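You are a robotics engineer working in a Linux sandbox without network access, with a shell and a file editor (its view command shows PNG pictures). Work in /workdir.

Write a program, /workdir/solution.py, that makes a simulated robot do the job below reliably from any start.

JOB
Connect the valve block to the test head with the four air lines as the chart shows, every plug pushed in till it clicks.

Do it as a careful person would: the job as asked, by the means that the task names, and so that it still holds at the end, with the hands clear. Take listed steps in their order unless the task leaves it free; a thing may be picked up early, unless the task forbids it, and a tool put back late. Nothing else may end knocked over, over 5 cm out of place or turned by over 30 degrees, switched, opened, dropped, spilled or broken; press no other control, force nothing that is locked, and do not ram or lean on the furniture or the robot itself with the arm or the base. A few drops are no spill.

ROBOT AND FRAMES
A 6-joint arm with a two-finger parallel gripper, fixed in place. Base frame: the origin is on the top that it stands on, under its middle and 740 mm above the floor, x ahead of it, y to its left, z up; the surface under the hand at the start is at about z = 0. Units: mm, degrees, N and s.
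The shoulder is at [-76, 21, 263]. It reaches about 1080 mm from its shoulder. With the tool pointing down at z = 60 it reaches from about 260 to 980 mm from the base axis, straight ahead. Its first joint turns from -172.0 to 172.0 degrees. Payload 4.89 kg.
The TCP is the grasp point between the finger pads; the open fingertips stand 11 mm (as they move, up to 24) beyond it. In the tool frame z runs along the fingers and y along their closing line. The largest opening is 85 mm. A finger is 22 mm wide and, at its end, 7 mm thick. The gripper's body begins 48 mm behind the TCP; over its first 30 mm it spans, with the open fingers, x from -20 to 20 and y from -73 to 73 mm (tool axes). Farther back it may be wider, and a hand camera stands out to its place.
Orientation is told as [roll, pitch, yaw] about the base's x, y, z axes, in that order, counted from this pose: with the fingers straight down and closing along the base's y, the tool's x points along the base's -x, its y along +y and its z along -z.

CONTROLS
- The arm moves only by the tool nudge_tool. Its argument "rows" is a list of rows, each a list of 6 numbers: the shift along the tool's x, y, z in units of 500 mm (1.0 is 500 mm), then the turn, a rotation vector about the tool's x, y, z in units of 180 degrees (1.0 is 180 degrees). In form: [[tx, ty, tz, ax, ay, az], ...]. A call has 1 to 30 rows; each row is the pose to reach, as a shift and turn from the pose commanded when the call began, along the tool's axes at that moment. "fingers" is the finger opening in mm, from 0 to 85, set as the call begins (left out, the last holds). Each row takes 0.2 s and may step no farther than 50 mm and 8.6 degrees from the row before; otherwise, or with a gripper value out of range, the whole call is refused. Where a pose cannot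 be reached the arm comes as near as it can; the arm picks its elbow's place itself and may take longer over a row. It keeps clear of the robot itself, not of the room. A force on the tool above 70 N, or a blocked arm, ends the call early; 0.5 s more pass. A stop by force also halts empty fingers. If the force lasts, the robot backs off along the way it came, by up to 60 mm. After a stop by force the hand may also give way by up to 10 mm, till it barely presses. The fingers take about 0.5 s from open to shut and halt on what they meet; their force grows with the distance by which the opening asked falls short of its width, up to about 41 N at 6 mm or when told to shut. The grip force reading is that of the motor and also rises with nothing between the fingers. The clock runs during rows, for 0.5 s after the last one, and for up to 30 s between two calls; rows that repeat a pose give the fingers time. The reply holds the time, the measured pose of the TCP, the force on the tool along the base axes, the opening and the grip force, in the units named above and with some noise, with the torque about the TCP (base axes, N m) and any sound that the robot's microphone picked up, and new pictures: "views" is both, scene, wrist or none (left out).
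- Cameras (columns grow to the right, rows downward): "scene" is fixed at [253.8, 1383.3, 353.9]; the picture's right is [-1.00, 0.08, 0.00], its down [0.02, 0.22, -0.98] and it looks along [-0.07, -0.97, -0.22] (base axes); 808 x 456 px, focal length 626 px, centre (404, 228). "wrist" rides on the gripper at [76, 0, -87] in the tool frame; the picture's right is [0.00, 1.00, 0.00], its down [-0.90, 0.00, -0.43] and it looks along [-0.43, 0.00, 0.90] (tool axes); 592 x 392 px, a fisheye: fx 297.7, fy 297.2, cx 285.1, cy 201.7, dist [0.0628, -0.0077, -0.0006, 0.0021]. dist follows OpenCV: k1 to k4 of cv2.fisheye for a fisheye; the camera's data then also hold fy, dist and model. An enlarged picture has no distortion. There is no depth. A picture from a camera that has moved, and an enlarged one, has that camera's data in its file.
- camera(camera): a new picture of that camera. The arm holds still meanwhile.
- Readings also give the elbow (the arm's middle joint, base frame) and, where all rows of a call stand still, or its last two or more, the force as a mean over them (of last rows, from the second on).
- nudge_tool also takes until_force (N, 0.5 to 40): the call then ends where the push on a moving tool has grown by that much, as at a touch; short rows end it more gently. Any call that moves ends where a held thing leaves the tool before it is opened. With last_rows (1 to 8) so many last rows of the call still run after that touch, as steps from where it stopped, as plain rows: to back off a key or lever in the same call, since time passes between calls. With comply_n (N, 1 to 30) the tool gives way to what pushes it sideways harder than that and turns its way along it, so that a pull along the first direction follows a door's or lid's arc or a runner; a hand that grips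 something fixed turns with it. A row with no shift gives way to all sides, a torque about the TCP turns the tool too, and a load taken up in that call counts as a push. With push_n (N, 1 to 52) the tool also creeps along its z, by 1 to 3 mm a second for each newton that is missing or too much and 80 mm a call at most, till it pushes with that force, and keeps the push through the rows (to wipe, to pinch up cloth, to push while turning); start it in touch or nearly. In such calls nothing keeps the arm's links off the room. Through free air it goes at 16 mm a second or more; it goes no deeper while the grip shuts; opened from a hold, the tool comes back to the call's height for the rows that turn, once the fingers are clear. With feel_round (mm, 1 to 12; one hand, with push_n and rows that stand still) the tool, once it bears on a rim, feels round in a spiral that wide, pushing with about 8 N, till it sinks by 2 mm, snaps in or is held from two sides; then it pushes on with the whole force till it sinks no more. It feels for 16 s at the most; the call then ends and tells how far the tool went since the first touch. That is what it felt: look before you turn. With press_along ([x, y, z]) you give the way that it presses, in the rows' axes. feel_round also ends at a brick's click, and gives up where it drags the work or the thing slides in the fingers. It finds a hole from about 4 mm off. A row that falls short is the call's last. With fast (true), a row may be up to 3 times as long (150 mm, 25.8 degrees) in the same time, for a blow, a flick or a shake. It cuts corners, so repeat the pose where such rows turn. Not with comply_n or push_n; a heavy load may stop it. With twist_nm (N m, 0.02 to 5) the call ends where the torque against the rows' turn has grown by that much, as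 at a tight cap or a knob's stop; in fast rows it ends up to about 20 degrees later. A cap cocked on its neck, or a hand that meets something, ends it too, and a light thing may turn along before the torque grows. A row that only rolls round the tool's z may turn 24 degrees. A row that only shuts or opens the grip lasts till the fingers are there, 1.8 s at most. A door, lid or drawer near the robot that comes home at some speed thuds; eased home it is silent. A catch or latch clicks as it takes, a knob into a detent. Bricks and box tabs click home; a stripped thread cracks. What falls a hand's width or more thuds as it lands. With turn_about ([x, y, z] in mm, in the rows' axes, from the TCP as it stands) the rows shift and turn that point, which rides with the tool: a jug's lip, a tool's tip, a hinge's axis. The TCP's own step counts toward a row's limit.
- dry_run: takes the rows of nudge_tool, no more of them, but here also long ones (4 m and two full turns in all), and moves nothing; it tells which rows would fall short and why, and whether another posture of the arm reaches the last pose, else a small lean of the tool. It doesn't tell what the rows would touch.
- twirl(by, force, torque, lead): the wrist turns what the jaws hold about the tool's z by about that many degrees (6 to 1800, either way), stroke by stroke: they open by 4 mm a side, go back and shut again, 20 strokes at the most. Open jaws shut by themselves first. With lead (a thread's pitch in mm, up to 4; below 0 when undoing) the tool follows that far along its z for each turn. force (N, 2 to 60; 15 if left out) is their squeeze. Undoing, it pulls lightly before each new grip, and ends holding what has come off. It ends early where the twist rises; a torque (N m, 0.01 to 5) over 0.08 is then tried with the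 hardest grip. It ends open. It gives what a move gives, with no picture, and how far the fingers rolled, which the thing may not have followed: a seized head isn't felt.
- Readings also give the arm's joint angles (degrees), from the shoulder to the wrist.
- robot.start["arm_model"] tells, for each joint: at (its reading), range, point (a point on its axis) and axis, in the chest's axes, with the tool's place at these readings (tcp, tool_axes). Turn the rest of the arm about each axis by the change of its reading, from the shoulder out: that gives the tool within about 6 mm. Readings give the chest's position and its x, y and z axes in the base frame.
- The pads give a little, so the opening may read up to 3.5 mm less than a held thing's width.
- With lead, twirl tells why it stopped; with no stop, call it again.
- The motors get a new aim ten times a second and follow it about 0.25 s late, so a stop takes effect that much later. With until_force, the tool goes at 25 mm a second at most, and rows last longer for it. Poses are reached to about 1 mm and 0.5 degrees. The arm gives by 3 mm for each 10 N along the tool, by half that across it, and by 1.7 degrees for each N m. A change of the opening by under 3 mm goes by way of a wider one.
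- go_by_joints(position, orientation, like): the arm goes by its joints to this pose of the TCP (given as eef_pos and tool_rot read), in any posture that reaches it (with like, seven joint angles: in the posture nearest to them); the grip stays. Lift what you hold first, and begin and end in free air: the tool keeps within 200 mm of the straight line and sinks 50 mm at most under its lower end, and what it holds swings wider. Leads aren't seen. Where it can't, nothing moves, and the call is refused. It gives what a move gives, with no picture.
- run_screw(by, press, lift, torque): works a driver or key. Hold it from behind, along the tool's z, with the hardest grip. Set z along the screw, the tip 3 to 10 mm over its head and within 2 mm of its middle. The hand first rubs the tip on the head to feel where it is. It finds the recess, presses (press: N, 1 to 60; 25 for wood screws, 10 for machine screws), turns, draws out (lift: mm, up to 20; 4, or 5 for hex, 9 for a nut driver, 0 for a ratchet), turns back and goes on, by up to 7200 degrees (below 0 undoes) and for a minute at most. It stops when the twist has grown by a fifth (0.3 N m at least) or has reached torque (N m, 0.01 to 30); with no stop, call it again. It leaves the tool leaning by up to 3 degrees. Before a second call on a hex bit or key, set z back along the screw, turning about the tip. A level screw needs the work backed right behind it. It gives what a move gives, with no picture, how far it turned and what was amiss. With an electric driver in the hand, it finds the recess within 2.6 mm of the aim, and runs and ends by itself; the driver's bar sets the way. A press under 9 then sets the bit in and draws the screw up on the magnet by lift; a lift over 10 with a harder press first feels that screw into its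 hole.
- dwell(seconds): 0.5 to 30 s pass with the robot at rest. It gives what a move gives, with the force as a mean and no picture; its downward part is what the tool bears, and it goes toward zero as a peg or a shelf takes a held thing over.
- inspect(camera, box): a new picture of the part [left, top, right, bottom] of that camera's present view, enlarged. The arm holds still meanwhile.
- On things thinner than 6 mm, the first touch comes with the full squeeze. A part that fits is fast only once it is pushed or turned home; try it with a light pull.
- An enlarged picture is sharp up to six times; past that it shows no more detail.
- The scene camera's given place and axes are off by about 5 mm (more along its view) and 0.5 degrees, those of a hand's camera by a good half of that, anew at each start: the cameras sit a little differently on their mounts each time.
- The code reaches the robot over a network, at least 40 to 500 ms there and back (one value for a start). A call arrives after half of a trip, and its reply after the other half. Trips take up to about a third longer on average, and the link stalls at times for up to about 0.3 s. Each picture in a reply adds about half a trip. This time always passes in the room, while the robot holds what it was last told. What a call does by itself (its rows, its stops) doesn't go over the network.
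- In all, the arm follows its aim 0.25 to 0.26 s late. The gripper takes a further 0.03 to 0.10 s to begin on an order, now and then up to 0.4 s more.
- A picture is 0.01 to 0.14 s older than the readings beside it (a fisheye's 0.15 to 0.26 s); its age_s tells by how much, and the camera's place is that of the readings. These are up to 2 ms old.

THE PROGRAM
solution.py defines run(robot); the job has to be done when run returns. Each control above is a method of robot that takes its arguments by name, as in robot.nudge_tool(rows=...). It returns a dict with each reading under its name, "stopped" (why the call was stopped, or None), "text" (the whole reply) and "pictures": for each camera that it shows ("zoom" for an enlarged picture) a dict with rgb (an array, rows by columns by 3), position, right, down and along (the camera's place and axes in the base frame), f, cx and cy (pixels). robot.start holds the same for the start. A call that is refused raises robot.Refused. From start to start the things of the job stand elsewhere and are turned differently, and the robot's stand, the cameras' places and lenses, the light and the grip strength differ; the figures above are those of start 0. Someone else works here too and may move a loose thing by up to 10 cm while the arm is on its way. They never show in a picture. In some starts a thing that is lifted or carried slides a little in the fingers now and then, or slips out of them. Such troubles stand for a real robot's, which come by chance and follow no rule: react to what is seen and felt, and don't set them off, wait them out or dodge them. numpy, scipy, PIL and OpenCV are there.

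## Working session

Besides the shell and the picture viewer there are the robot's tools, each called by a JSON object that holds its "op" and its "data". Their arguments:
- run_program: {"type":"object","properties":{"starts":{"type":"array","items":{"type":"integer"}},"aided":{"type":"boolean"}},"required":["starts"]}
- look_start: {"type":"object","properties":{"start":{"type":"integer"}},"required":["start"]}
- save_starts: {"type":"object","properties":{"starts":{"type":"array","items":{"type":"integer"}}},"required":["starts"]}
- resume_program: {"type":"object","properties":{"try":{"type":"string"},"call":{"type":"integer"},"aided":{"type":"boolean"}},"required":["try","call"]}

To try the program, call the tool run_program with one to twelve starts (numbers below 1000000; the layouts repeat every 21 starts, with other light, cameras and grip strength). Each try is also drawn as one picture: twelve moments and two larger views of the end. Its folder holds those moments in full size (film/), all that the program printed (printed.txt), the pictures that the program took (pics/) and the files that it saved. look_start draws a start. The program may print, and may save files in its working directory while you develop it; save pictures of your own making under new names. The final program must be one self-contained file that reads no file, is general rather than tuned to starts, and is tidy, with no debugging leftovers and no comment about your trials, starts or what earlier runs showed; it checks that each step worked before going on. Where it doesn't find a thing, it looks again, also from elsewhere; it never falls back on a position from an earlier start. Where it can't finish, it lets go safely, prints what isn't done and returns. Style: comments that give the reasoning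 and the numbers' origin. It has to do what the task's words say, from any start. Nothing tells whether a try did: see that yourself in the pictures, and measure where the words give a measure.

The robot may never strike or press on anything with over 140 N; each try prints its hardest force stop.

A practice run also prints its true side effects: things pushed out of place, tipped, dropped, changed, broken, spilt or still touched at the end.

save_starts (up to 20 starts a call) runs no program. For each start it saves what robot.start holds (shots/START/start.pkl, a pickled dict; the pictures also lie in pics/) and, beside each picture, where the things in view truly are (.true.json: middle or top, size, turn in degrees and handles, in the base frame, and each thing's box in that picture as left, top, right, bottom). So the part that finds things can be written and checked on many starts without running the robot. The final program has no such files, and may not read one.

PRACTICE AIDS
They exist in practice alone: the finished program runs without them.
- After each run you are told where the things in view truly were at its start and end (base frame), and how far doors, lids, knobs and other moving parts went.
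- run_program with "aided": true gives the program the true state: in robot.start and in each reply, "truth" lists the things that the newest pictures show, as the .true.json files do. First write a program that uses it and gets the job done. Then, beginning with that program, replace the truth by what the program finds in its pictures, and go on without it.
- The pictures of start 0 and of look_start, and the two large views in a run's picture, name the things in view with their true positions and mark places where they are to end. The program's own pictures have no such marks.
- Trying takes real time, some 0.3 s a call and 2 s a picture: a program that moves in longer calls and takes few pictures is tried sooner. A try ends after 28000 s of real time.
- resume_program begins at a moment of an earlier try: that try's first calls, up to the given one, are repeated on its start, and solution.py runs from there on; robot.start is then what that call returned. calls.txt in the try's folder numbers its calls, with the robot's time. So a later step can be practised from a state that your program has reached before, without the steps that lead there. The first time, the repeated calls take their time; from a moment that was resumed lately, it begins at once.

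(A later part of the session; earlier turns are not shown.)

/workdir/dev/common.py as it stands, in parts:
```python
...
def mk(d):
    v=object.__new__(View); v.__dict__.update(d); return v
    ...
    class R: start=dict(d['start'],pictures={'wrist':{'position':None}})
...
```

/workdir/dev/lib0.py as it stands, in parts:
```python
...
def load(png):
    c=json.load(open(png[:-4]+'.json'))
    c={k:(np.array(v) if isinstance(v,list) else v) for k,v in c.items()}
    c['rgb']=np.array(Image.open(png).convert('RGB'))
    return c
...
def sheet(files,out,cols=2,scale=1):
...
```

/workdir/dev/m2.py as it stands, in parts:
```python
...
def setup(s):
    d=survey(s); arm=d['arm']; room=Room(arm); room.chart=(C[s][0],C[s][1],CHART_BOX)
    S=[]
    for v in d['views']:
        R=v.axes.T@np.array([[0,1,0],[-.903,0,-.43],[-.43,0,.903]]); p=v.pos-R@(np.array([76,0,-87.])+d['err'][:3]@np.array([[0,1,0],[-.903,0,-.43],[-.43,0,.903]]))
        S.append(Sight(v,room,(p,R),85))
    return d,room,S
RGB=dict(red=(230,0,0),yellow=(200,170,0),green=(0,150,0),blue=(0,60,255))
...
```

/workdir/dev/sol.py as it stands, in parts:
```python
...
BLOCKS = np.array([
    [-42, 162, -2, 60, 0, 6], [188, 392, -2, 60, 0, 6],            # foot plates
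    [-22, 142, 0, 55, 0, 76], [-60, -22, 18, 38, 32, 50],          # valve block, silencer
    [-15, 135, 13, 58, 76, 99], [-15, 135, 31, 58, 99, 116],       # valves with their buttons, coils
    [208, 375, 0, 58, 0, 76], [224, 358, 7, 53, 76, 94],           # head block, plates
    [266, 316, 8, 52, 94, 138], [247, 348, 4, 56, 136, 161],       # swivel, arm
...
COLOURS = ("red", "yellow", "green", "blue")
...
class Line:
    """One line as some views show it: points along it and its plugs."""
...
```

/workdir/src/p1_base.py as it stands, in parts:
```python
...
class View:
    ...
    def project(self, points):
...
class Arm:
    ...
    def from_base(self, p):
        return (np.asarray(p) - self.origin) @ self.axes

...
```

```bash
cd /workdir; cat dev/x_v1.py dev/common.py dev/lib0.py dev/m2.py; ls runs/014_start20 runs/014_start20/film | head -40
```

```text
import pickle, time
LOG = []


def _push_in(self, colour, port, in_hand):
    arm = self.arm
    target = self.ports[port]
    tip_t = in_hand.middle + STEM_END * in_hand.axis
    R = arm.R
    rec = dict(colour=colour, port=port, target=target, in_hand=(in_hand.middle, in_hand.axis), err=arm.camera_error, tries=[])
    LOG.append(rec)
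    print("  at port", port, "angles", hand_angles(R).round(), "gap", arm.gap, "F", arm.force.round(1))
    if arm.gap < 10:
        return False
    for dx, dz in ((0, 0), (0, 2), (0, -2), (0, 4), (0, -4), (2, 0), (-2, 0)):
        arm.go_exactly(target - STANDOFF * Y + dx * X + dz * Z - R @ tip_t, R)
        mid = arm.p + arm.R @ in_hand.middle
        v = arm.close_up([mid - 30 * Y, target + 10 * Z, mid + 12 * X, mid - 12 * X], 6)
        t = dict(view=v.__dict__, pose=arm.pose, d=(dx, dz))
        rec["tries"].append(t)
        arm.go(arm.p + (STANDOFF - 2) * Y, hold=1)
        arm.go(arm.p + 7 * Y, step=0.6, until_force=3, hold=2)
        depth = (arm.p + arm.R @ tip_t - target)
        print("   try", dx, dz, "tip", depth.round(1), "F", arm.force.round(1), bool(arm.stopped))
        t.update(depth=depth, force=arm.force, pose2=arm.pose)
        if depth[1] > 2.5:
            arm.heard.clear()
            arm.go(arm.p + (16.5 - depth[1]) * Y, step=1.5, until_force=18, hold=2)
            depth = (arm.p + arm.R @ tip_t - target)
            print("   push", depth.round(1), "F", arm.force.round(1), arm.heard, bool(arm.stopped))
            t.update(depth2=depth, heard=list(arm.heard), pose3=arm.pose)
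            if arm.heard:
                arm.go(arm.p - 6 * Y, step=1.0, until_force=12, hold=2)
                print("   pull", (arm.p + arm.R @ tip_t - target).round(1), "F", arm.force.round(1), bool(arm.stopped))
                v = arm.close_up([mid - 10 * Y, target + 10 * Z, mid + 12 * X, mid - 12 * X], 6)
                t.update(view4=v.__dict__, pose4=arm.pose)
                return True
    return False


Job.push_in = _push_in
_survey = Job.survey


def survey(self):
    _survey(self)
    print("survey", round(self.arm.reply["t"]), " ".join(f"{c[0]}:" + ",".join(f"({p.middle[0]:.0f} {p.middle[1]:.0f} {p.middle[2]:.0f} h{heading_of(p.axis):.0f})" for p in self.loose_plugs(l)) for c, l in self.lines.items()))


Job.survey = survey


def run(robot):
    job = Job(robot)
    try:
        job.prepare()
        print("bench", job.arm.origin.round(1), heading_of(job.arm.axes[:, 0]).round(2), job.ports[0, 2].round(2), job.arm.camera_error.round(2))
        print([[tuple(hand_angles(R)[:2].round().astype(int).tolist()) for p, R in g] for g in job.planner.grips])
        job.work()
    except Trouble as e:
        print("TROUBLE", e)
    finally:
        pickle.dump(LOG, open("log.pkl", "wb"))
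        print("seated", len(job.seated))
import sys, pickle, glob, json, importlib.util
import numpy as np, cv2
from PIL import Image
from lib0 import sheet
src=''.join(open(f).read() for f in sorted(glob.glob('/workdir/src/p[0-9]*.py')))
open('/workdir/dev/sol.py','w').write(src)
from sol import *
def mk(d):
    v=object.__new__(View); v.__dict__.update(d); return v
def pic(png):
    c=json.load(open(png[:-4]+'.json')); c['rgb']=np.array(Image.open(png).convert('RGB')); return c
def survey(s):
    d=pickle.load(open(sorted(glob.glob(f'/workdir/runs/01[123]_start{s}/survey.pkl'))[-1],'rb'))
    d['views']=[mk(v) for v in d['views']]; d['labels']=[(mk(a),mk(b)) for a,b in d['labels']]
    d['chart']=mk(d['chart']); d['chartzoom']=mk(d['chartzoom'])
    class R: start=dict(d['start'],pictures={'wrist':{'position':None}})
    arm=object.__new__(Arm); arm.kinematics=Kinematics(d['start']); arm.origin=d['origin']; arm.axes=d['axes']; arm.camera_place=np.array([76,0,-87.]); d['arm']=arm
    T={}
    for t in d['truth']:
        if 'plug' in t['name']: T[(t['name'].split()[0],tuple(t['centre']))]=arm.from_base(t['centre'])
    d['plugs']=[(k[0],p) for k,p in T.items()]
    return d
import numpy as np, cv2, json, pickle
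from PIL import Image
from scipy.spatial.transform import Rotation as Rot
R0=np.diag([-1.,1,-1])
def load(png):
    c=json.load(open(png[:-4]+'.json'))
    c={k:(np.array(v) if isinstance(v,list) else v) for k,v in c.items()}
    c['rgb']=np.array(Image.open(png).convert('RGB'))
    return c
def axes(c): return np.array([c['right'],c['down'],c['along']],float)
def project(c,P):
    q=(np.asarray(P,float)-c['position'])@axes(c).T
    if c.get('model')=='fisheye':
        r=np.hypot(q[...,0],q[...,1])+1e-9; t=np.arctan2(r,q[...,2]); k=c['dist']; t2=t*t
        s=t*(1+t2*(k[0]+t2*(k[1]+t2*(k[2]+t2*k[3]))))/r
    else: s=1/np.maximum(q[...,2],1e-6)
    return np.stack([c['cx']+c['f']*s*q[...,0],c['cy']+c.get('fy',c['f'])*s*q[...,1]],-1)
def rays(c,uv):
    uv=np.asarray(uv,float)
    x=(uv[...,0]-c['cx'])/c['f']; y=(uv[...,1]-c['cy'])/c.get('fy',c['f'])
    if c.get('model')=='fisheye':
        d=np.hypot(x,y)+1e-9; t=d.copy(); k=c['dist']
        for _ in range(12):
            t2=t*t; t=d/(1+t2*(k[0]+t2*(k[1]+t2*(k[2]+t2*k[3]))))
        v=np.stack([x/d*np.sin(t),y/d*np.sin(t),np.cos(t)],-1)
    else:
        v=np.stack([x,y,np.ones_like(x)],-1); v/=np.linalg.norm(v,axis=-1,keepdims=True)
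    return v@axes(c)
def on_plane(c,uv,z):
    d=rays(c,uv); return c['position']+d*((z-c['position'][2])/d[...,2])[...,None]
def tri(obs):
    A=np.zeros((3,3)); b=np.zeros(3)
    for c,uv in obs:
        d=rays(c,uv); M=np.eye(3)-np.outer(d,d); A+=M; b+=M@c['position']
    return np.linalg.solve(A,b)
def sheet(files,out,cols=2,scale=1):
    ims=[np.array(Image.open(f).convert('RGB')) if isinstance(f,str) else f for f in files]
    h=max(i.shape[0] for i in ims); w=max(i.shape[1] for i in ims)
    rows=(len(ims)+cols-1)//cols
    S=np.zeros((rows*h,cols*w,3),np.uint8)
    for k,(i,f) in enumerate(zip(ims,files)):
        i=i.copy()
        if isinstance(f,str): cv2.putText(i,f.split('/')[-1][:-4],(4,16),0,.5,(255,0,255),1)
        S[k//cols*h:k//cols*h+i.shape[0],k%cols*w:k%cols*w+i.shape[1]]=i
    if scale!=1: S=cv2.resize(S,None,fx=scale,fy=scale,interpolation=cv2.INTER_AREA if scale<1 else cv2.INTER_CUBIC)
    Image.fromarray(S).save(out)
from common import *
import time
C=pickle.load(open('dev/charts.pkl','rb'))
def setup(s):
    d=survey(s); arm=d['arm']; room=Room(arm); room.chart=(C[s][0],C[s][1],CHART_BOX)
    S=[]
    for v in d['views']:
        R=v.axes.T@np.array([[0,1,0],[-.903,0,-.43],[-.43,0,.903]]); p=v.pos-R@(np.array([76,0,-87.])+d['err'][:3]@np.array([[0,1,0],[-.903,0,-.43],[-.43,0,.903]]))
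        S.append(Sight(v,room,(p,R),85))
    return d,room,S
RGB=dict(red=(230,0,0),yellow=(200,170,0),green=(0,150,0),blue=(0,60,255))
def canvas():
    im=np.full((420,740,3),255,np.uint8)
    for b in BLOCKS:
        cv2.rectangle(im,top((b[0],b[2],0)),top((b[1],b[3],0)),(190,190,190))
    return im
def top(p): return (int((p[0]+420)*.68),int((170-p[1])*.68))
def side(p): return (int((p[0]+420)*.68),int(410-p[2]*.68))
if __name__=='__main__':
  ims=[]
  for s in map(int,sys.argv[1:]):
    t=time.time(); d,room,S=setup(s); t1=time.time(); im=canvas()
    for c in COLOURS:
        P=cloud(S,c,room)
        for p in P:
            cv2.circle(im,top(p),1 if p[3]>5 else 0,RGB[c] if p[4]>0 else (255,0,255),-1); cv2.circle(im,side(p),0,RGB[c],-1)
    for c,p in d['plugs']: cv2.circle(im,top(p),10,(0,0,0))
    cv2.putText(im,str(s),(5,20),0,.7,(0,0,0)); ims.append(im); print(round(t1-t,1),round(time.time()-t1,1))
  sheet(ims,'dev/a.png',2)
runs/014_start20:
calls.txt
film
film.png
log.pkl
pics
printed.txt
solution.py

runs/014_start20/film:
00_0s.png
01_77s.png
02_159s.png
03_257s.png
04_495s.png
05_759s.png
06_1041s.png
07_1432s.png
08_1957s.png
09_2291s.png
10_2677s.png
11_3100s.png
```

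```bash
cd /workdir; cat runs/014_start20/printed.txt | cut -c1-200 | head -150
```

```text
bench [725.6 134.9   0. ] 179.98 41.69 [-1.74  0.64  7.15  0.18  0.28  0.1 ]
[[(0, 18), (180, -18)], [(0, 18), (180, -18)], [(0, 18), (180, -18)], [(0, 18), (180, -18)], [(0, 26), (180, -22)], [(0, 26), (180, -30)], [(0, 26), (180, -30)], [(0, 26), (180, -26)]]
survey 36 r:(-58 -13 7 h172),(479 -109 7 h-4) y:(411 -202 7 h2),(-138 -229 7 h-177) g:(-132 -40 7 h163),(396 -41 7 h26) b:(-141 -111 7 h-168),(396 -9 7 h6)
green line moved to free its plug
survey 77 r:(-46 -6 7 h162),(457 -195 7 h-6) y:(-138 -229 7 h-177),(410 -202 7 h2) g:(387 -169 7 h-1),(-149 -56 7 h167) b:(-144 -115 7 h-171),(394 -12 7 h14)
  at port 5 angles [-90. -30.  -0.] gap 14.0 F [ 0.1 -0.2 -0.8]
   try 0 0 tip [ 0.9 -1.1  0.1] F [-0.4 -0.5 -0.3] True
   try 0 2 tip [-0.3 -1.2  1.3] F [ 0.2 -2.  -0.9] True
   try 0 -2 tip [-0.6 -0.  -2.1] F [ 0.6 -0.3 -1.3] True
   try 0 4 tip [ 0.1 -1.3  4. ] F [ 1.1  0.1 -0.5] True
   try 0 -4 tip [-0.2 -0.6 -3.8] F [ 0.5 -0.5 -0.4] True
   try 2 0 tip [ 1.8 -1.2  0.9] F [ 0.1  0.  -0.1] True
   try -2 0 tip [-1.6 -1.1 -0.7] F [ 0.5 -0.5  0. ] True
survey 187 r:(-71 14 7 h151),(287 -26 14 h90) y:(410 -204 7 h0),(-137 -229 7 h-177) g:(-148 -57 7 h164),(386 -170 7 h-2) b:(-144 -109 11 h-176),(392 -5 7 h14)
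red line moved to free its plug
survey 236 r:(428 -168 7 h-6),(-74 16 7 h140) y:(410 -203 7 h2),(-138 -229 7 h-177) g:(-148 -56 7 h164),(385 -175 7 h-6) b:(-144 -108 10 h-176),(392 -5 7 h14)
  at port 5 angles [-90. -30.   0.] gap 14.1 F [ 0.7 -0.6  0.3]
   try 0 0 tip [ 0.8  0.9 -0.3] F [-0.5 -0.2 -1.4] True
   try 0 2 tip [-0.4 -0.4  1.6] F [-0.3  0.1 -0.1] True
   try 0 -2 tip [-0.3  1.1 -1.7] F [ 0.1 -0.1  1.1] True
   try 0 4 tip [-0.2 -0.5  3.6] F [-0.3 -0.  -0.1] True
   try 0 -4 tip [-0.1 -0.4 -5.2] F [-0.4 -0.5 -0.5] True
   try 2 0 tip [ 1.7  0.6 -0.6] F [-0.1 -0.7 -0.9] True
   try -2 0 tip [-1.6 -0.5  0.5] F [ 0.1  0.5 -0.9] True
survey 342 r:(-81 13 7 h149),(295 -25 14 h82) y:(-138 -229 7 h-178),(410 -203 7 h2) g:(385 -174 7 h-5),(-149 -56 7 h164) b:(-144 -108 7 h-176),(392 -6 7 h13)
blue line moved to free its plug
survey 392 r:(-107 18 7 h100),(207 -100 12 h61) y:(411 -203 7 h2),(-138 -229 7 h-177) g:(-254 -128 7 h157),(284 -173 7 h4) b:(-308 -117 7 h158),(217 -118 7 h22)
  at port 4 angles [-90. -22.   0.] gap 13.9 F [ 0.3 -0.4 -0.8]
   try 0 0 tip [-0.5  0.7 -0.4] F [-0.2 -0.5 -0.4] True
   try 0 2 tip [-0.   0.2  0.9] F [ 0.1 -0.9 -1.1] True
   try 0 -2 tip [ 0.2  0.7 -0.9] F [-0.7 -0.7 -0.5] True
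   try 0 4 tip [-0.5 -0.7  4.1] F [ 0.2 -1.2 -1. ] True
   try 0 -4 tip [-0.1 -0.7 -3.8] F [ 0.  -0.7 -0.2] True
   try 2 0 tip [1.  0.5 0.3] F [ 1.  -1.1  0.1] True
   try -2 0 tip [-2.6 -0.5 -0.1] F [-1.4 -0.9 -0.6] True
survey 508 r:(-107 18 7 h100),(211 -101 11 h59) y:(-181 -221 7 h173),(282 -39 10 h53) g:(285 -173 7 h5),(-254 -129 7 h157) b:(-306 -119 7 h158),(20 -191 11 h11)
yellow line moved to free its plug
survey 724 r:(-108 18 7 h100),(212 -98 11 h58) y:(308 -115 9 h41),(-196 -223 7 h169) g:(-255 -129 7 h158),(284 -173 7 h4) b:(-308 -119 7 h159),(218 -120 7 h22)
  at port 4 angles [90. 26. -0.] gap 14.0 F [-0.2  0.3 -0.4]
   try 0 0 tip [0.1 3.7 0.5] F [-0.5  1.2  0.8] True
   push [ 0.2 12.1  0.1] F [ 2.5 -9.   0.8] ['snap'] False
   pull [ 0.3 12.1  0.2] F [0.6 6.8 0.3] False
yellow plug clicked into head port 1
survey 784 r:(-108 18 7 h99),(212 -98 9 h60) y:(-189 -229 7 h169) g:(-255 -129 7 h159),(284 -173 7 h4) b:(-308 -120 7 h159),(219 -120 9 h20)
  at port 1 angles [90. 18. -0.] gap 13.8 F [-0.4 -0.3 -0.6]
   try 0 0 tip [-0.3  1.6 -1.2] F [ 0.7  0.9 -0.8] True
   try 0 2 tip [-0.4  0.4  3.1] F [ 0.  -0.3  0.1] True
   try 0 -2 tip [ 0.6  1.8 -1.7] F [0.7 0.6 0.4] True
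   try 0 4 tip [0.3 0.4 4.1] F [ 0.2  0.7 -0.1] True
   try 0 -4 tip [-0.8  0.4 -4.2] F [ 0.2 -0.5  0.1] True
   try 2 0 tip [ 2.1  0.7 -0.9] F [-0.9 -1.  -0.5] True
   try -2 0 tip [-2.4  0.2 -0.4] F [ 0.1 -1.   0.1] True
survey 886 r:(-123 12 7 h105),(215 -98 11 h57) y:(-75 -86 7 h131) g:(284 -173 7 h4),(-255 -130 7 h159) b:(-309 -121 7 h160),(219 -122 9 h23)
yellow line moved to free its plug
survey 1079 r:(-123 12 7 h104),(215 -99 11 h57) y:(-36 -113 10 h132) g:(-255 -130 7 h160),(284 -173 7 h5) b:(-309 -122 7 h160),(219 -122 9 h21)
  at port 1 angles [90. 18.  0.] gap 13.8 F [-0.6  0.1  0.2]
   try 0 0 tip [-0.1  2.5  0.6] F [ 0.3 -1.1 -0.4] True
   push [ 0.5 13.7  0.1] F [ 1.7 -9.  -0.2] ['snap'] False
   pull [ 0.6 13.3 -0.1] F [4.5 6.4 1.7] False
yellow plug clicked into valve port 2
survey 1136 r:(-123 12 7 h104),(215 -98 11 h58) y: g:(284 -173 7 h4),(-255 -129 7 h159) b:(-308 -121 7 h160),(219 -122 9 h22)
green line moved to free its plug
survey 1196 r:(-129 11 7 h107),(226 -105 14 h51) y: g:(-253 -130 7 h160),(286 -172 7 h5) b:(-306 -123 7 h162),(224 -128 9 h20)
green line moved to free its plug
survey 1260 r:(-130 11 7 h107),(232 -109 14 h47) y: g:(-253 -131 7 h162),(287 -172 7 h6) b:(-305 -126 7 h163),(226 -131 7 h22)
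red line moved to free its plug
survey 1606 r:(-278 30 7 h136),(208 -131 10 h12) y: g:(-258 -132 7 h165),(285 -172 7 h3) b:(-327 -133 7 h168),(219 -146 8 h-1)
red line moved to free its plug
survey 1731 r:(-282 26 7 h138),(203 -134 11 h13) y: g:(284 -173 10 h2),(-257 -132 7 h165) b:(-325 -134 7 h168),(219 -148 7 h1)
red line moved to free its plug
survey 1776 r:(-361 6 7 h145),(136 -110 7 h19) y: g:(284 -172 7 h2),(-260 -131 7 h169) b:(-330 -135 7 h170),(218 -147 8 h-2)
green line moved to free its plug
survey 1836 r:(-361 6 7 h145),(136 -110 7 h19) y: g:(-260 -132 7 h170),(286 -173 7 h1) b:(-330 -135 7 h171),(218 -148 7 h-2)
green line moved to free its plug
survey 1893 r:(-361 6 7 h145),(136 -110 7 h18) y: g:(-258 -133 7 h170),(287 -171 7 h0) b:(-329 -135 7 h170),(218 -147 7 h-2)
green line moved to free its plug
survey 1968 r:(-362 6 7 h145),(136 -110 7 h19) y: g:(-257 -134 7 h171),(290 -170 7 h1) b:(-330 -135 7 h170),(219 -147 7 h-2)
green line moved to free its plug
survey 2082 r:(-361 6 7 h145),(136 -110 7 h18) y: g:(-256 -135 7 h171),(291 -170 7 h1) b:(-330 -135 7 h171),(219 -147 7 h-2)
survey 2180 r:(-359 4 10 h146),(136 -112 10 h18) y: g:(-252 -137 14 h171),(290 -170 7 h1) b:(-325 -137 14 h171),(218 -148 12 h-2)
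green line moved to free its plug
survey 2284 r:(-360 5 7 h145),(136 -111 7 h19) y: g:(-254 -136 7 h171),(291 -169 7 h1) b:(-329 -136 7 h171),(218 -148 7 h-2)
  at port 5 angles [-90. -30.  -0.] gap 13.9 F [-0.2 -0.8 -0.9]
   try 0 0 tip [ 0.5 -0.3  0.4] F [-0.8 -0.6 -0.3] True
   try 0 2 tip [ 0.3 -0.2  1.8] F [-1.3 -0.6  0.1] True
   try 0 -2 tip [-0.5  0.6 -1.7] F [ 0.8 -0.8 -0.3] True
   try 0 4 tip [ 0.4 -0.7  4.6] F [-1.1 -0.3  0.2] True
   try 0 -4 tip [ 0.2  0.1 -3. ] F [-0.   0.8  0.1] True
   try 2 0 tip [ 2.  -0.3  0.1] F [-0.9 -0.  -1.1] True
   try -2 0 tip [-2.  -0.5 -0.6] F [-0.8 -1.7 -0.1] True
survey 2387 r:(345 -105 10 h8),(-192 -100 7 h166) y: g:(-253 -126 7 h171),(292 -168 7 h3) b:(-315 -142 7 h-179),(235 -146 7 h-2)
  at port 5 angles [-90. -30.   0.] gap 13.7 F [ 0.5 -0.2  0.1]
   try 0 0 tip [-0.1 -0.6  0.2] F [-0.3 -0.9  0.6] True
   try 0 2 tip [ 1.2 -0.7  2.8] F [ 0.9 -0.6 -0.5] True
   try 0 -2 tip [-0.3  0.4 -2.3] F [-0.2 -0.4 -0.3] True
   try 0 4 tip [-0.3 -1.   3.8] F [ 0.  -1.1 -0.5] True
   try 0 -4 tip [ 0.1 -0.3 -3.8] F [ 0.2  0.4 -0.3] True
   try 2 0 tip [ 1.3 -0.6 -0.4] F [-0.4 -0.8 -0.2] True
   try -2 0 tip [-2.1 -0.8  0.2] F [ 0.  -1.2 -0.1] True
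survey 2487 r:(-185 -103 7 h170),(268 -25 39 h80) y: g:(-254 -126 7 h170),(292 -167 7 h4) b:(-315 -142 7 h-179),(236 -145 7 h35)
  at port 5 angles [90. 26. -0.] gap 14.0 F [0. 0. 0.]
   try 0 0 tip [ 0.4  4.2 -0.2] F [0.4 0.1 0.9] True
   push [ 0.4 12.7 -0.4] F [-0.7 -9.  -1.1] ['snap'] False
   pull [ 0.4 12.8 -0.2] F [0.6 6.9 0.1] False
red plug clicked into head port 2
survey 2544 r:(-185 -103 7 h170) y: g:(292 -167 7 h4),(-253 -126 7 h171) b:(-314 -142 7 h-179),(235 -145 7 h-3)
  at port 3 angles [90. 18.  0.] gap 14.2 F [-0.3  0.3 -0.2]
   try 0 0 tip [0.6 1.8 0.2] F [-0.7 -1.  -0.8] True
   try 0 2 tip [0.6 0.7 2.5] F [ 0.2 -0.1 -0.2] True
   try 0 -2 tip [ 0.8  2.8 -1.1] F [-0.4  0.6  0. ] True
   push [ 0.7 12.8 -0.9] F [  0.2 -10.7   1.5] ['snap'] False
   pull [ 0.7 12.9 -0.7] F [0.6 5.4 0.9] False
red plug clicked into valve port 4
survey 2617 r: y: g:(-228 -137 7 h158),(303 -193 7 h14) b:(-281 -138 7 h170),(266 -182 7 h3)
blue line moved to free its plug
survey 2680 r: y: g:(-229 -134 7 h163),(307 -201 5 h8) b:(-119 -172 7 h177),(420 -206 9 h-26)
  at port 6 angles [-90. -30.  -0.] gap 13.9 F [-0.2 -0.4 -0.3]
   try 0 0 tip [ 0.3  1.  -0.7] F [ 0.6 -0.7  0.1] True
   try 0 2 tip [ 0.7 -1.   2.2] F [ 0.3  0.2 -0.7] True
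   try 0 -2 tip [-0.7 -0.5 -1.7] F [-0.7 -1.4  0.5] True
   try 0 4 tip [-1.2 -0.8  4. ] F [ 0.2 -0.7 -0.2] True
   try 0 -4 tip [ 1.1 -1.  -3.9] F [ 0.4 -0.2  0.6] True
   try 2 0 tip [ 1.9 -0.5 -0.8] F [-0.9 -0.8  0.2] True
   try -2 0 tip [-2.7 -0.8 -0.2] F [-0.8 -0.6 -0.6] True
survey 2782 r: y: g:(-228 -135 7 h163),(309 -203 8 h8) b:(-123 -177 7 h178),(362 -49 15 h38)
blue line moved to free its plug
survey 2825 r: y: g:(-228 -135 7 h162),(308 -205 7 h6) b:(-130 -176 7 h176),(387 -98 13 h18)
  at port 6 angles [-90. -30.  -0.] gap 13.4 F [-0.1  0.1  0.2]
   try 0 0 tip [-0.1  2.6  0.6] F [ 0.3 -0.7 -0.1] True
   push [ 0.3 11.9  0.1] F [  1.4 -13.4   0.8] ['snap'] False
   pull [ 0.2 11.8  0.1] F [1.2 2.5 0.4] False
blue plug clicked into head port 3
survey 2892 r: y: g:(-228 -135 7 h162),(309 -205 7 h7) b:(-126 -176 7 h175)
blue line moved to free its plug
survey 2957 r: y: g:(367 -246 7 h-12),(-146 -63 7 h158) b:(-118 -58 7 h159)
blue line moved to free its plug
survey 3032 r: y: g:(368 -246 7 h-11),(-166 -228 7 h-163) b:
green line moved to free its plug
survey 3099 r: y: g: b:
TROUBLE no plug can be gripped
seated 5
```

View /workdir/runs/014_start20/film.png

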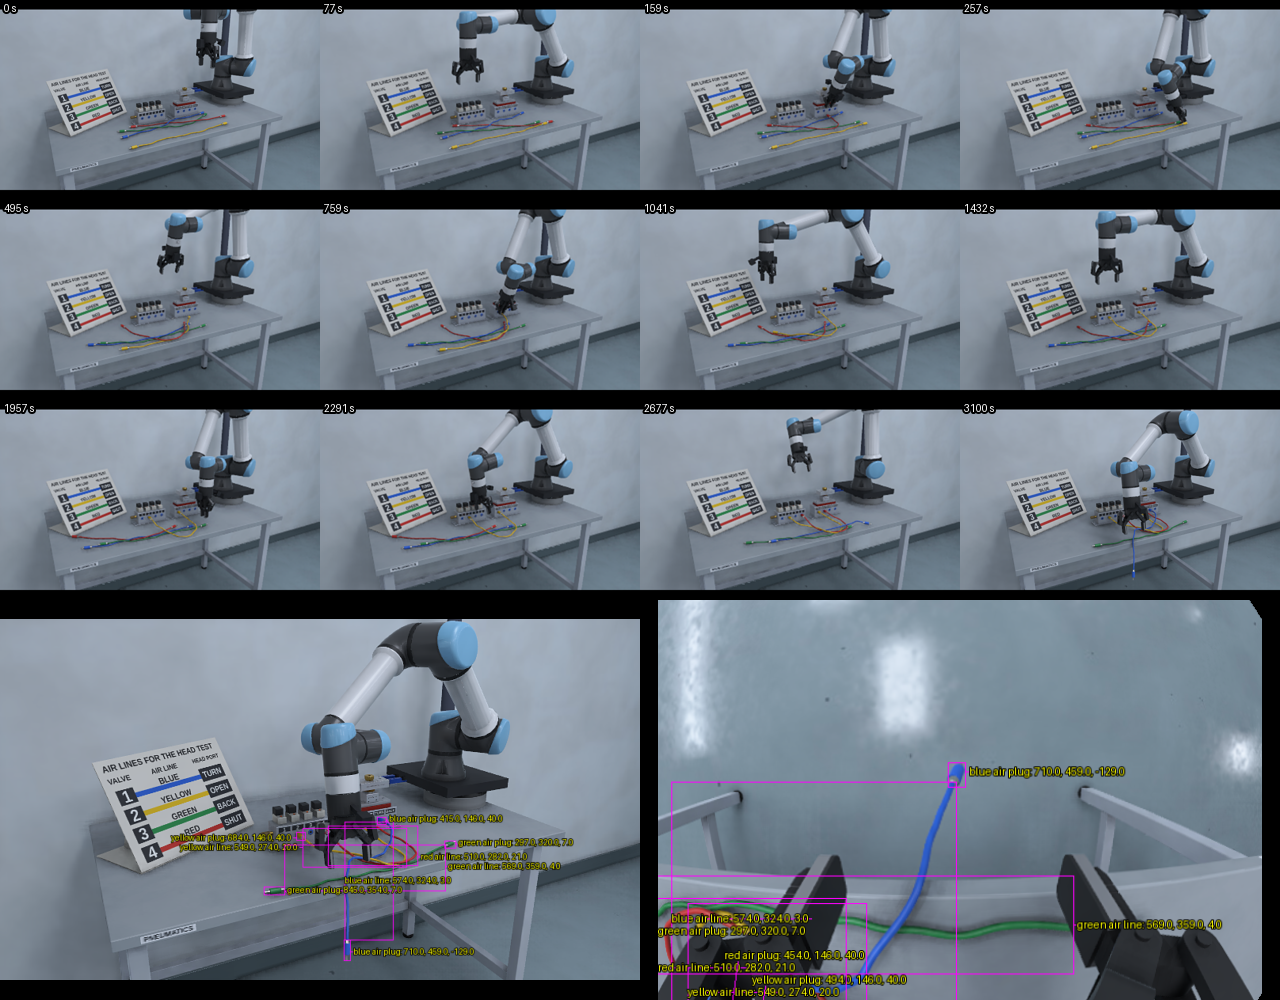

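```bash
cd /workdir; cat > dev/n1.py <<'E'
from common import *
ims=[]
for s in (20,12):
    L=pickle.load(open(f'runs/014_start{s}/log.pkl','rb'))
    for r in L:
        if not r['tries']: continue
        t=r['tries'][0]; v=mk(t['view']); p,R=t['pose']
        im=v.rgb.copy()
        mid=p+R@r['in_hand'][0]; ax=R@r['in_hand'][1]
        for q,c in ((mid,(255,0,255)),(mid+13*ax,(255,0,255)),(mid+26*ax,(255,0,255)),(r['target'],(0,255,0))):
            cv2.circle(im,tuple(v.project(q).round().astype(int).tolist()),3,c,-1)
        im=cv2.resize(im,None,fx=380/im.shape[0],fy=380/im.shape[0])[:,:250]
        cv2.putText(im,f"{s} {r['port']} n{len(r['tries'])} {'ok' if r['tries'][-1].get('heard') else ''}",(3,15),0,.5,(255,0,255))
        ims.append(im); print(v.rgb.shape,v.f,end=';')
sheet(ims[:18],'dev/a.png',6)
E
python dev/n1.py
```

```text
(592, 592, 3) [1047.5 1047.5];(592, 592, 3) [1061.8 1061.8];(592, 592, 3) [1085.2 1085.2];(592, 592, 3) [1644. 1644.];(592, 592, 3) [1429.4 1429.4];(592, 592, 3) [1440.3 1440.3];(592, 592, 3) [1055.8 1055.8];(592, 592, 3) [1043.3 1043.3];(592, 592, 3) [1610.1 1610.1];(592, 592, 3) [1415.7 1415.7];(592, 592, 3) [1048.3 1048.3];(592, 592, 3) [1067.8 1067.8];(592, 592, 3) [1163.3 1163.3];(592, 592, 3) [1164.4 1164.4];(592, 592, 3) [1165.4 1165.4];(592, 592, 3) [1154.2 1154.2];(592, 592, 3) [1171.6 1171.6];(592, 592, 3) [1539. 1539.];(592, 592, 3) [1537.2 1537.2];(592, 592, 3) [1537.2 1537.2];(592, 592, 3) [1537.2 1537.2];(592, 592, 3) [1555.2 1555.2];(592, 592, 3) [1555.2 1555.2];(592, 592, 3) [1177.8 1177.8];(592, 592, 3) [1555.2 1555.2];(592, 592, 3) [1164.4 1164.4];(592, 592, 3) [1148.2 1148.2];(592, 592, 3) [1150.2 1150.2];(592, 592, 3) [1171.6 1171.6];(592, 592, 3) [1154.2 1154.2];(592, 592, 3) [1162.4 1162.4];(592, 592, 3) [1147.2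 1147.2];(592, 592, 3) [1164.4 1164.4];(592, 592, 3) [1156.2 1156.2];(592, 592, 3) [1141.3 1141.3];(592, 592, 3) [1537.2 1537.2];
```

View /workdir/dev/a.png

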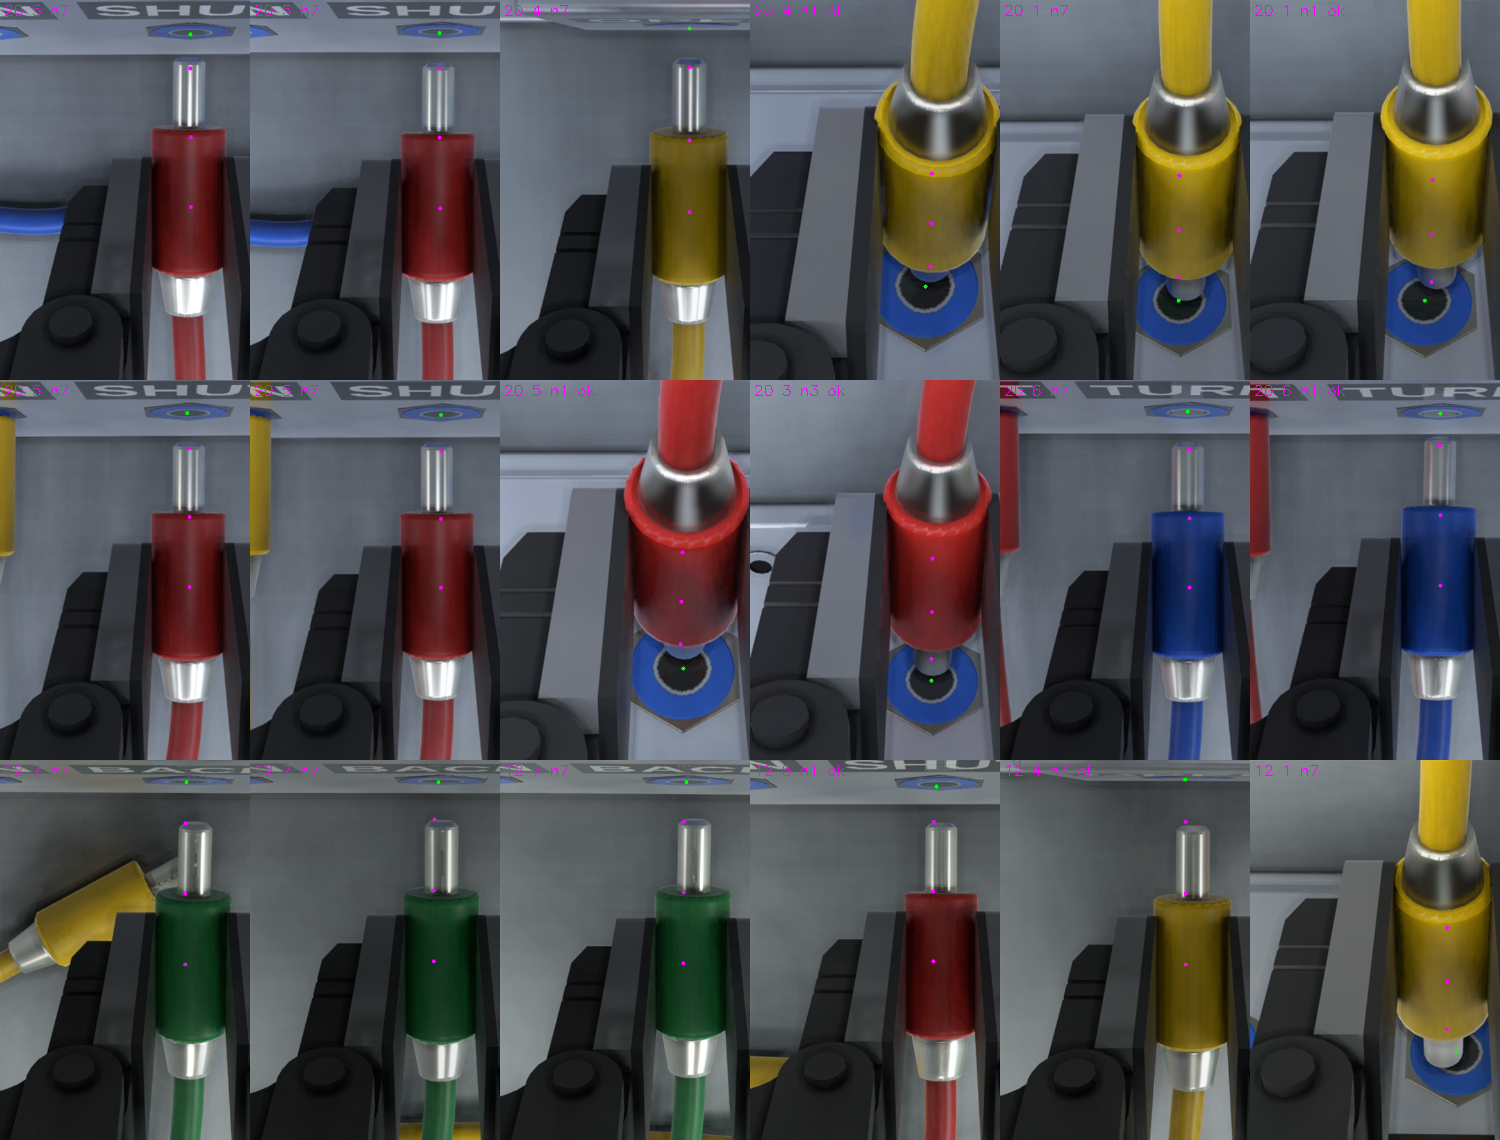

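```bash
cd /workdir; for s in 10 2 12; do echo == $s; grep -v "   try\|   pu" runs/014_start$s/printed.txt | cut -c1-170 | sed -n '1p;3,34p'; done; ls -la --time-style=full-iso runs/014_start*/log.pkl runs/014_start*/solution.py
```

```text
== 10
bench [ 284.7 -674.3    0. ] 90.03 41.53 [ 1.65 -2.44  0.97 -0.13  0.19  0.42]
survey 34 r:(-57 -136 7 h180),(459 -278 -6 h-33) y:(532 -133 7 h14),(-9 -200 7 h-174) g:(-91 -66 7 h180),(457 -78 7 h-2) b:(-110 -102 7 h-180),(438 -108 7 h-1)
  at port 7 angles [-90. -26.   0.] gap 14.1 F [ 0.8 -0.3  0.2]
survey 123 r:(-58 -135 7 h180),(461 -276 -7 h-29) y:(532 -133 7 h14),(-9 -200 7 h-174) g:(-98 -62 7 h166),(440 -94 7 h10) b:(-110 -102 7 h-180),(438 -112 7 h-4)
green line moved to free its plug
survey 208 r:(-58 -135 7 h179),(461 -276 -7 h-29) y:(533 -133 7 h14),(-9 -199 7 h-174) g:(-100 -66 7 h168),(441 -94 7 h9) b:(-110 -102 7 h180),(438 -112 7 h-4)
green line moved to free its plug
survey 293 r:(-59 -135 7 h180),(461 -276 -6 h-29) y:(533 -133 7 h14),(-9 -200 7 h-174) g:(-102 -71 7 h171),(440 -96 9 h9) b:(-111 -102 7 h180),(438 -112 7 h-4)
survey 348 r:(461 -276 -6 h-29),(-59 -135 7 h180) y:(532 -133 7 h14),(-9 -199 7 h-174) g:(-102 -71 7 h171),(440 -95 7 h9) b:(-111 -102 7 h180),(438 -112 7 h-4)
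survey 404 r:(461 -277 -8 h-29),(-59 -135 7 h180) y:(533 -133 7 h14),(-9 -200 7 h-175) g:(-102 -71 7 h171),(441 -96 7 h9) b:(-111 -102 7 h180),(439 -112 7 h-4)
survey 460 r:(-59 -135 7 h179),(461 -276 -7 h-29) y:(532 -133 7 h14),(-9 -199 7 h-175) g:(-102 -71 7 h171),(440 -95 7 h9) b:(-111 -102 7 h180),(438 -112 7 h-3)
  at port 4 angles [-90. -22.   0.] gap 14.1 F [ 0.2  1.4 -0.1]
survey 549 r: y:(-112 -185 7 h145),(263 -27 11 h75) g:(-101 -71 7 h171),(439 -95 10 h9) b:(-111 -102 7 h180),(437 -112 7 h-3)
  at port 4 angles [90. 26.  0.] gap 13.8 F [ 0.4 -0.1 -0.1]
survey 635 r: y:(272 -30 7 h70),(-130 -202 7 h153) g:(-102 -71 7 h171),(440 -95 9 h9) b:(-111 -101 7 h180),(438 -112 7 h-3)
  at port 4 angles [90. 26. -0.] gap 13.6 F [-0.4  0.7 -0.5]
survey 719 r: y:(-140 -215 7 h157),(259 -29 7 h74) g:(-102 -71 7 h171),(440 -95 9 h9) b:(-111 -102 7 h180),(438 -112 7 h-3)
  at port 4 angles [90. 26.  0.] gap 13.9 F [ 1.5  0.5 -0.2]
survey 803 r: y:(-141 -216 7 h157),(263 -29 7 h71) g:(-102 -71 7 h171),(441 -95 9 h9) b:(-111 -102 7 h-180),(438 -112 7 h-3)
  at port 4 angles [90. 26. -0.] gap 13.9 F [-0.1 -0.4  0.6]
survey 891 r: y:(-143 -218 7 h157),(275 -32 7 h64) g:(-102 -71 7 h171),(440 -95 9 h9) b:(-111 -102 7 h-180),(438 -112 7 h-3)
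  at port 4 angles [90. 26.  0.] gap 14.1 F [0.6 0.1 0.4]
survey 976 r: y:(261 -29 7 h70),(-148 -226 7 h161) g:(-102 -71 7 h171),(441 -95 8 h9) b:(-111 -102 7 h180),(439 -112 7 h-3)
  at port 4 angles [90. 26. -0.] gap 13.9 F [ 0.6 -0.4 -1.5]
survey 1090 r: y:(267 -30 7 h67),(-154 -238 7 h164) g:(-102 -71 7 h171),(440 -95 7 h9) b:(-111 -101 7 h-180),(438 -112 7 h-4)
blue line moved to free its plug
survey 1159 r: y:(266 -30 10 h68),(-153 -238 7 h163) g:(-101 -71 7 h171),(440 -95 9 h9) b:(-111 -102 7 h179),(437 -113 7 h-5)
  at port 4 angles [90. 26.  0.] gap 13.7 F [-0.4  0.2 -0.1]
yellow plug clicked into head port 1
survey 1236 r: y:(-149 -249 7 h166) g:(-101 -72 7 h171),(441 -95 9 h10) b:(-111 -102 7 h179),(438 -113 7 h-4)
  at port 1 angles [90. 18. -0.] gap 14.0 F [0.6 0.8 0.2]
survey 1322 r: y:(11 -31 7 h101) g:(-101 -70 7 h170),(442 -94 8 h9) b:(-111 -102 7 h179),(438 -112 7 h-4)
  at port 1 angles [90. 18.  0.] gap 13.9 F [-0.7  0.3  0.2]
== 2
bench [575.4 234.4   0. ] -179.93 41.17 [-0.33  2.37  5.1   0.11 -0.18 -0.01]
survey 37 r:(358 -177 7 h-2),(-191 -202 7 h-176) y:(-207 -136 7 h-168),(332 -144 7 h-20) g:(547 -32 7 h-2),(-2 -8 7 h180) b:(445 -134 7 h-3),(-85 -9 7 h160)
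  at port 6 angles [-90. -30.   0.] gap 13.3 F [-0.2  0.3 -0.3]
survey 157 r:(357 -175 7 h1),(-189 -202 7 h-176) y:(-225 -133 7 h-160),(301 -190 7 h-24) g:(546 -31 7 h-2),(-2 -8 7 h180) b:(-90 -2 7 h150),(337 -29 14 h67)
blue line moved to free its plug
survey 214 r:(-191 -202 7 h-176),(356 -192 7 h2) y:(-225 -134 7 h-160),(287 -224 7 h-32) g:(546 -32 7 h-2),(-2 -9 7 h179) b:(403 -179 7 h2),(-93 -2 7 h144)
  at port 6 angles [-90. -30.   0.] gap 13.9 F [-0.2  0.  -1. ]
survey 326 r:(356 -190 7 h4),(-190 -202 7 h-176) y:(-228 -128 7 h-165),(292 -211 7 h-29) g:(547 -31 7 h-2),(-1 -7 7 h180) b:(-93 -6 7 h138),(332 -27 14 h63)
  at port 5 angles [-90. -30.   0.] gap 13.9 F [ 0.4  1.4 -0.6]
survey 716 r:(294 -29 14 h69),(-155 -204 7 h172) y:(-249 -125 7 h-167),(295 -135 12 h-10) g:(546 -32 7 h-2),(-1 -9 7 h180) b:(-110 -6 7 h136),(333 -28 14 h58)
red line moved to free its plug
survey 760 r:(408 -105 7 h27),(-116 -231 7 h179) y:(266 -224 7 h-37),(-249 -125 7 h-168) g:(547 -32 7 h-2),(-2 -8 7 h180) b:(-110 -5 7 h136),(333 -27 13 h54)
  at port 5 angles [-90. -30.  -0.] gap 13.9 F [-0.1  1.1  1.2]
survey 1109 r: y:(-251 -119 7 h-177),(185 -323 -80 h-50) g:(546 -32 7 h-2),(-1 -9 7 h180) b:(-113 -52 7 h133),(334 -29 14 h50)
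survey 1364 r: y:(-250 -119 7 h-177),(185 -322 -79 h-50) g:(546 -32 7 h-2),(-1 -8 7 h179) b:(-113 -52 7 h133),(334 -29 15 h50)
survey 1388 r: y:(-249 -119 7 h-177),(186 -322 -79 h-50) g:(546 -32 7 h-2),(-1 -9 7 h180) b:(-113 -52 7 h133),(334 -29 15 h50)
survey 1412 r: y:(-250 -119 7 h-177),(186 -322 -80 h-50) g:(547 -32 7 h-2),(-1 -8 7 h180) b:(-113 -52 7 h133),(334 -29 14 h50)
blue line moved to free its plug
survey 1463 r: y:(-257 -115 9 h-180),(-256 -115 7 h180) g:(546 -32 7 h-2),(-0 -9 7 h-180) b:(336 -110 7 h42),(-119 -61 7 h129)
  at port 6 angles [-90. -30.   0.] gap 13.7 F [ 0.2 -0.3 -1.1]
survey 1578 r: y:(-249 -114 7 h175) g:(-1 -7 7 h180),(546 -31 7 h-2) b:(-127 -87 7 h142),(320 -24 15 h57)
blue line moved to free its plug
survey 1633 r: y: g:(547 -32 7 h-2),(-1 -9 7 h179) b:(-93 -245 7 h179),(432 -127 7 h30)
  at port 6 angles [-90. -30.   0.] gap 13.8 F [0.4 0.2 0.5]
survey 1945 r: y: g:(547 -32 7 h-2),(-1 -8 7 h179) b:(-100 -248 7 h178),(317 -25 15 h78)
blue line moved to free its plug
survey 2198 r: y: g:(547 -32 7 h-2),(-1 -8 7 h179) b:
TROUBLE no plug can be gripped
seated 0
== 12
bench [574.2 235.    0. ] -179.93 40.92 [ 0.73 -0.49 -4.36 -0.2  -0.14 -0.24]
survey 28 r:(-134 -140 7 h178),(411 -181 7 h-10) y:(-199 -126 7 h178),(-198 -126 7 h178) g:(-75 -69 7 h-179),(474 -76 7 h-0) b:(312 -108 7 h5),(-218 -218 7 h-154)
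  at port 7 angles [-90. -26.  -0.] gap 13.9 F [0.1 0.4 0.5]
survey 118 r:(411 -182 7 h-10),(-133 -141 7 h178) y:(-198 -124 7 h178),(330 -27 7 h28) g:(-99 -54 7 h176),(442 -130 7 h-6) b:(-217 -218 7 h-154),(309 -96 7 h14)
yellow line moved to free its plug
survey 160 r:(-135 -141 7 h178),(411 -182 7 h-10) y:(403 -77 7 h-1),(-144 -123 7 h-173) g:(-100 -53 7 h176),(442 -130 7 h-6) b:(309 -95 7 h14),(-219 -218 7 h-154)
  at port 7 angles [-90. -26.   0.] gap 14.1 F [ 0.2 -0.1 -0.2]
survey 249 r:(-134 -140 7 h179),(411 -181 7 h-10) y:(400 -85 7 h-3),(-147 -124 7 h-171) g:(-102 -49 7 h172),(432 -63 8 h15) b:(-219 -217 7 h-154),(308 -94 7 h13)
  at port 7 angles [-90. -26.  -0.] gap 13.6 F [ 0.5  0.6 -0.6]
survey 337 r:(-134 -140 7 h179),(411 -180 7 h-10) y:(-146 -123 7 h-172),(400 -84 7 h-2) g:(426 -62 9 h17),(-104 -46 7 h171) b:(-219 -218 7 h-154),(308 -95 7 h13)
yellow line moved to free its plug
survey 404 r:(-142 -145 7 h-179),(406 -178 7 h-10) y:(-290 -187 10 h-152),(234 -65 7 h-3) g:(-124 -45 7 h166),(409 -53 9 h18) b:(-228 -218 7 h-155),(-227 -218 7 h-155)
  at port 5 angles [-90. -30.   0.] gap 14.0 F [-0.3 -0.2  0.6]
red plug clicked into head port 2
survey 464 r:(-158 -150 7 h-177) y:(-290 -187 9 h-152),(234 -65 7 h-4) g:(-124 -45 7 h166),(410 -55 8 h17) b:(-243 -219 7 h-158)
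red line moved to free its plug
survey 571 r:(-133 -141 7 h169) y:(-289 -186 11 h-152),(234 -64 7 h-3) g:(415 -54 7 h13),(-124 -43 7 h166) b:(305 -116 7 h18),(-228 -205 7 h-164)
red line moved to free its plug
survey 636 r:(-150 -145 7 h175) y:(-291 -188 9 h-151),(234 -66 7 h-4) g:(-125 -45 7 h166),(415 -55 7 h13) b:(-241 -212 7 h-160),(295 -114 7 h8)
red line moved to free its plug
survey 708 r:(-157 -146 7 h175) y:(-290 -187 10 h-150),(234 -65 7 h-3) g:(415 -55 7 h12),(-124 -45 7 h166) b:(-247 -215 7 h-160),(288 -111 7 h11)
blue line moved to free its plug
survey 772 r:(-160 -151 7 h175) y:(-290 -187 9 h-150),(234 -65 7 h-3) g:(-124 -45 7 h166),(415 -55 7 h12) b:(-247 -214 7 h-160),(288 -113 7 h11)
blue line moved to free its plug
survey 846 r:(-119 -193 7 h168) y:(-291 -187 9 h-151),(234 -65 7 h-3) g:(415 -55 7 h12),(-124 -45 7 h166) b:(-205 -236 7 h-171),(317 -116 7 h29)
blue line moved to free its plug
survey 901 r:(-102 -200 7 h165) y:(-290 -187 10 h-151),(234 -65 7 h-3) g:(-124 -45 7 h166),(415 -55 7 h12) b:(342 -136 7 h21),(-187 -234 7 h-176)
  at port 4 angles [-90. -22.  -0.] gap 13.9 F [-0.2  0.6 -0.2]
yellow plug clicked into head port 1
survey 971 r:(-101 -200 7 h166) y:(-221 -173 11 h175) g:(-123 -45 7 h166),(415 -54 7 h12) b:(342 -136 7 h21),(-185 -234 11 h-176)
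  at port 1 angles [90. 18. -0.] gap 14.1 F [-0.4 -0.3 -0.2]
survey 1052 r:(-94 -221 7 h160) y:(1 -28 7 h96) g:(-124 -45 7 h165),(415 -55 7 h12) b:(339 -136 7 h22),(-182 -237 7 h173)
  at port 1 angles [90. 18.  0.] gap 13.9 F [0.7 0.9 0.5]
-rw-r--r-- 1 agent agent  93984590 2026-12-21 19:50:43.099295349 +0000 runs/014_start10/log.pkl
-rw-r--r-- 1 agent agent     77445 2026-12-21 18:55:39.933808317 +0000 runs/014_start10/solution.py
-rw-r--r-- 1 agent agent 216023695 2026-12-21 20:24:04.369422412 +0000 runs/014_start12/log.pkl
-rw-r--r-- 1 agent agent     77445 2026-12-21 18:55:39.382633581 +0000 runs/014_start12/solution.py
-rw-r--r-- 1 agent agent  58915728 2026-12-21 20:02:38.679320011 +0000 runs/014_start2/log.pkl
-rw-r--r-- 1 agent agent     77445 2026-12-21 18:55:38.813125525 +0000 runs/014_start2/solution.py
-rw-r--r-- 1 agent agent  85568326 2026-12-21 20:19:26.689412842 +0000 runs/014_start20/log.pkl
-rw-r--r-- 1 agent agent     77445 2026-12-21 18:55:39.380583359 +0000 runs/014_start20/solution.py
```

```bash
cd /workdir; cat > dev/n2.py <<'E'
from m2 import *
def top(p): return (int((p[0]+440)*.44),int((130-p[1])*.44))
ims=[]; store={}
for s in range(21):
    d,room,S=setup(s); im=np.full((200,500,3),255,np.uint8); arm=room.arm
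    for b in BLOCKS[[0,1]]: cv2.rectangle(im,top((b[0],b[2],0)),top((b[1],b[3],0)),(150,150,150))
    cv2.line(im,top((-430,-258)),top((700,-258)),(0,0,0)); cv2.line(im,top((-430,-258)),top((-430,130)),(0,0,0))
    q=np.array([arm.from_base(c) for c in ((-140,-210,0),(145,-210,0),(145,110,0),(-140,110,0))]); cv2.polylines(im,[np.array([top(a) for a in q])],True,(90,90,90))
    j=arm.from_base(arm.kinematics.shoulder); cv2.circle(im,top(j),3,(0,0,0),-1); cv2.circle(im,top(j),int(260*.44),(220,220,220))
    o,ax,box=room.chart; box=box[0]
    q=np.array([o+ax@np.array([a,b,0]) for a,b in ((box[0],box[2]),(box[1],box[2]),(box[1],box[3]),(box[0],box[3]))]); cv2.polylines(im,[np.array([top(a) for a in q])],True,(200,150,200))
    lines={c:Line(S,c,room) for c in COLOURS}; store[s]=lines
    for c,l in lines.items():
        for p in l.points: cv2.circle(im,top(p),1,RGB[c],-1)
        for p in l.plugs: cv2.line(im,top(p.middle-13*p.axis),top(p.middle+13*p.axis),RGB[c],5); cv2.line(im,top(p.middle),top(p.middle+26*p.axis),(0,0,0),1)
    cv2.putText(im,str(s),(5,20),0,.7,(0,0,0)); im[-1]=0; im[:,-1]=0; ims.append(im)
pickle.dump(store,open('dev/lines.pkl','wb'))
sheet(ims,'dev/a.png',3)
E
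time python dev/n2.py
```

```text
real	0m44.973s
user	0m44.024s
sys	0m0.467s
```

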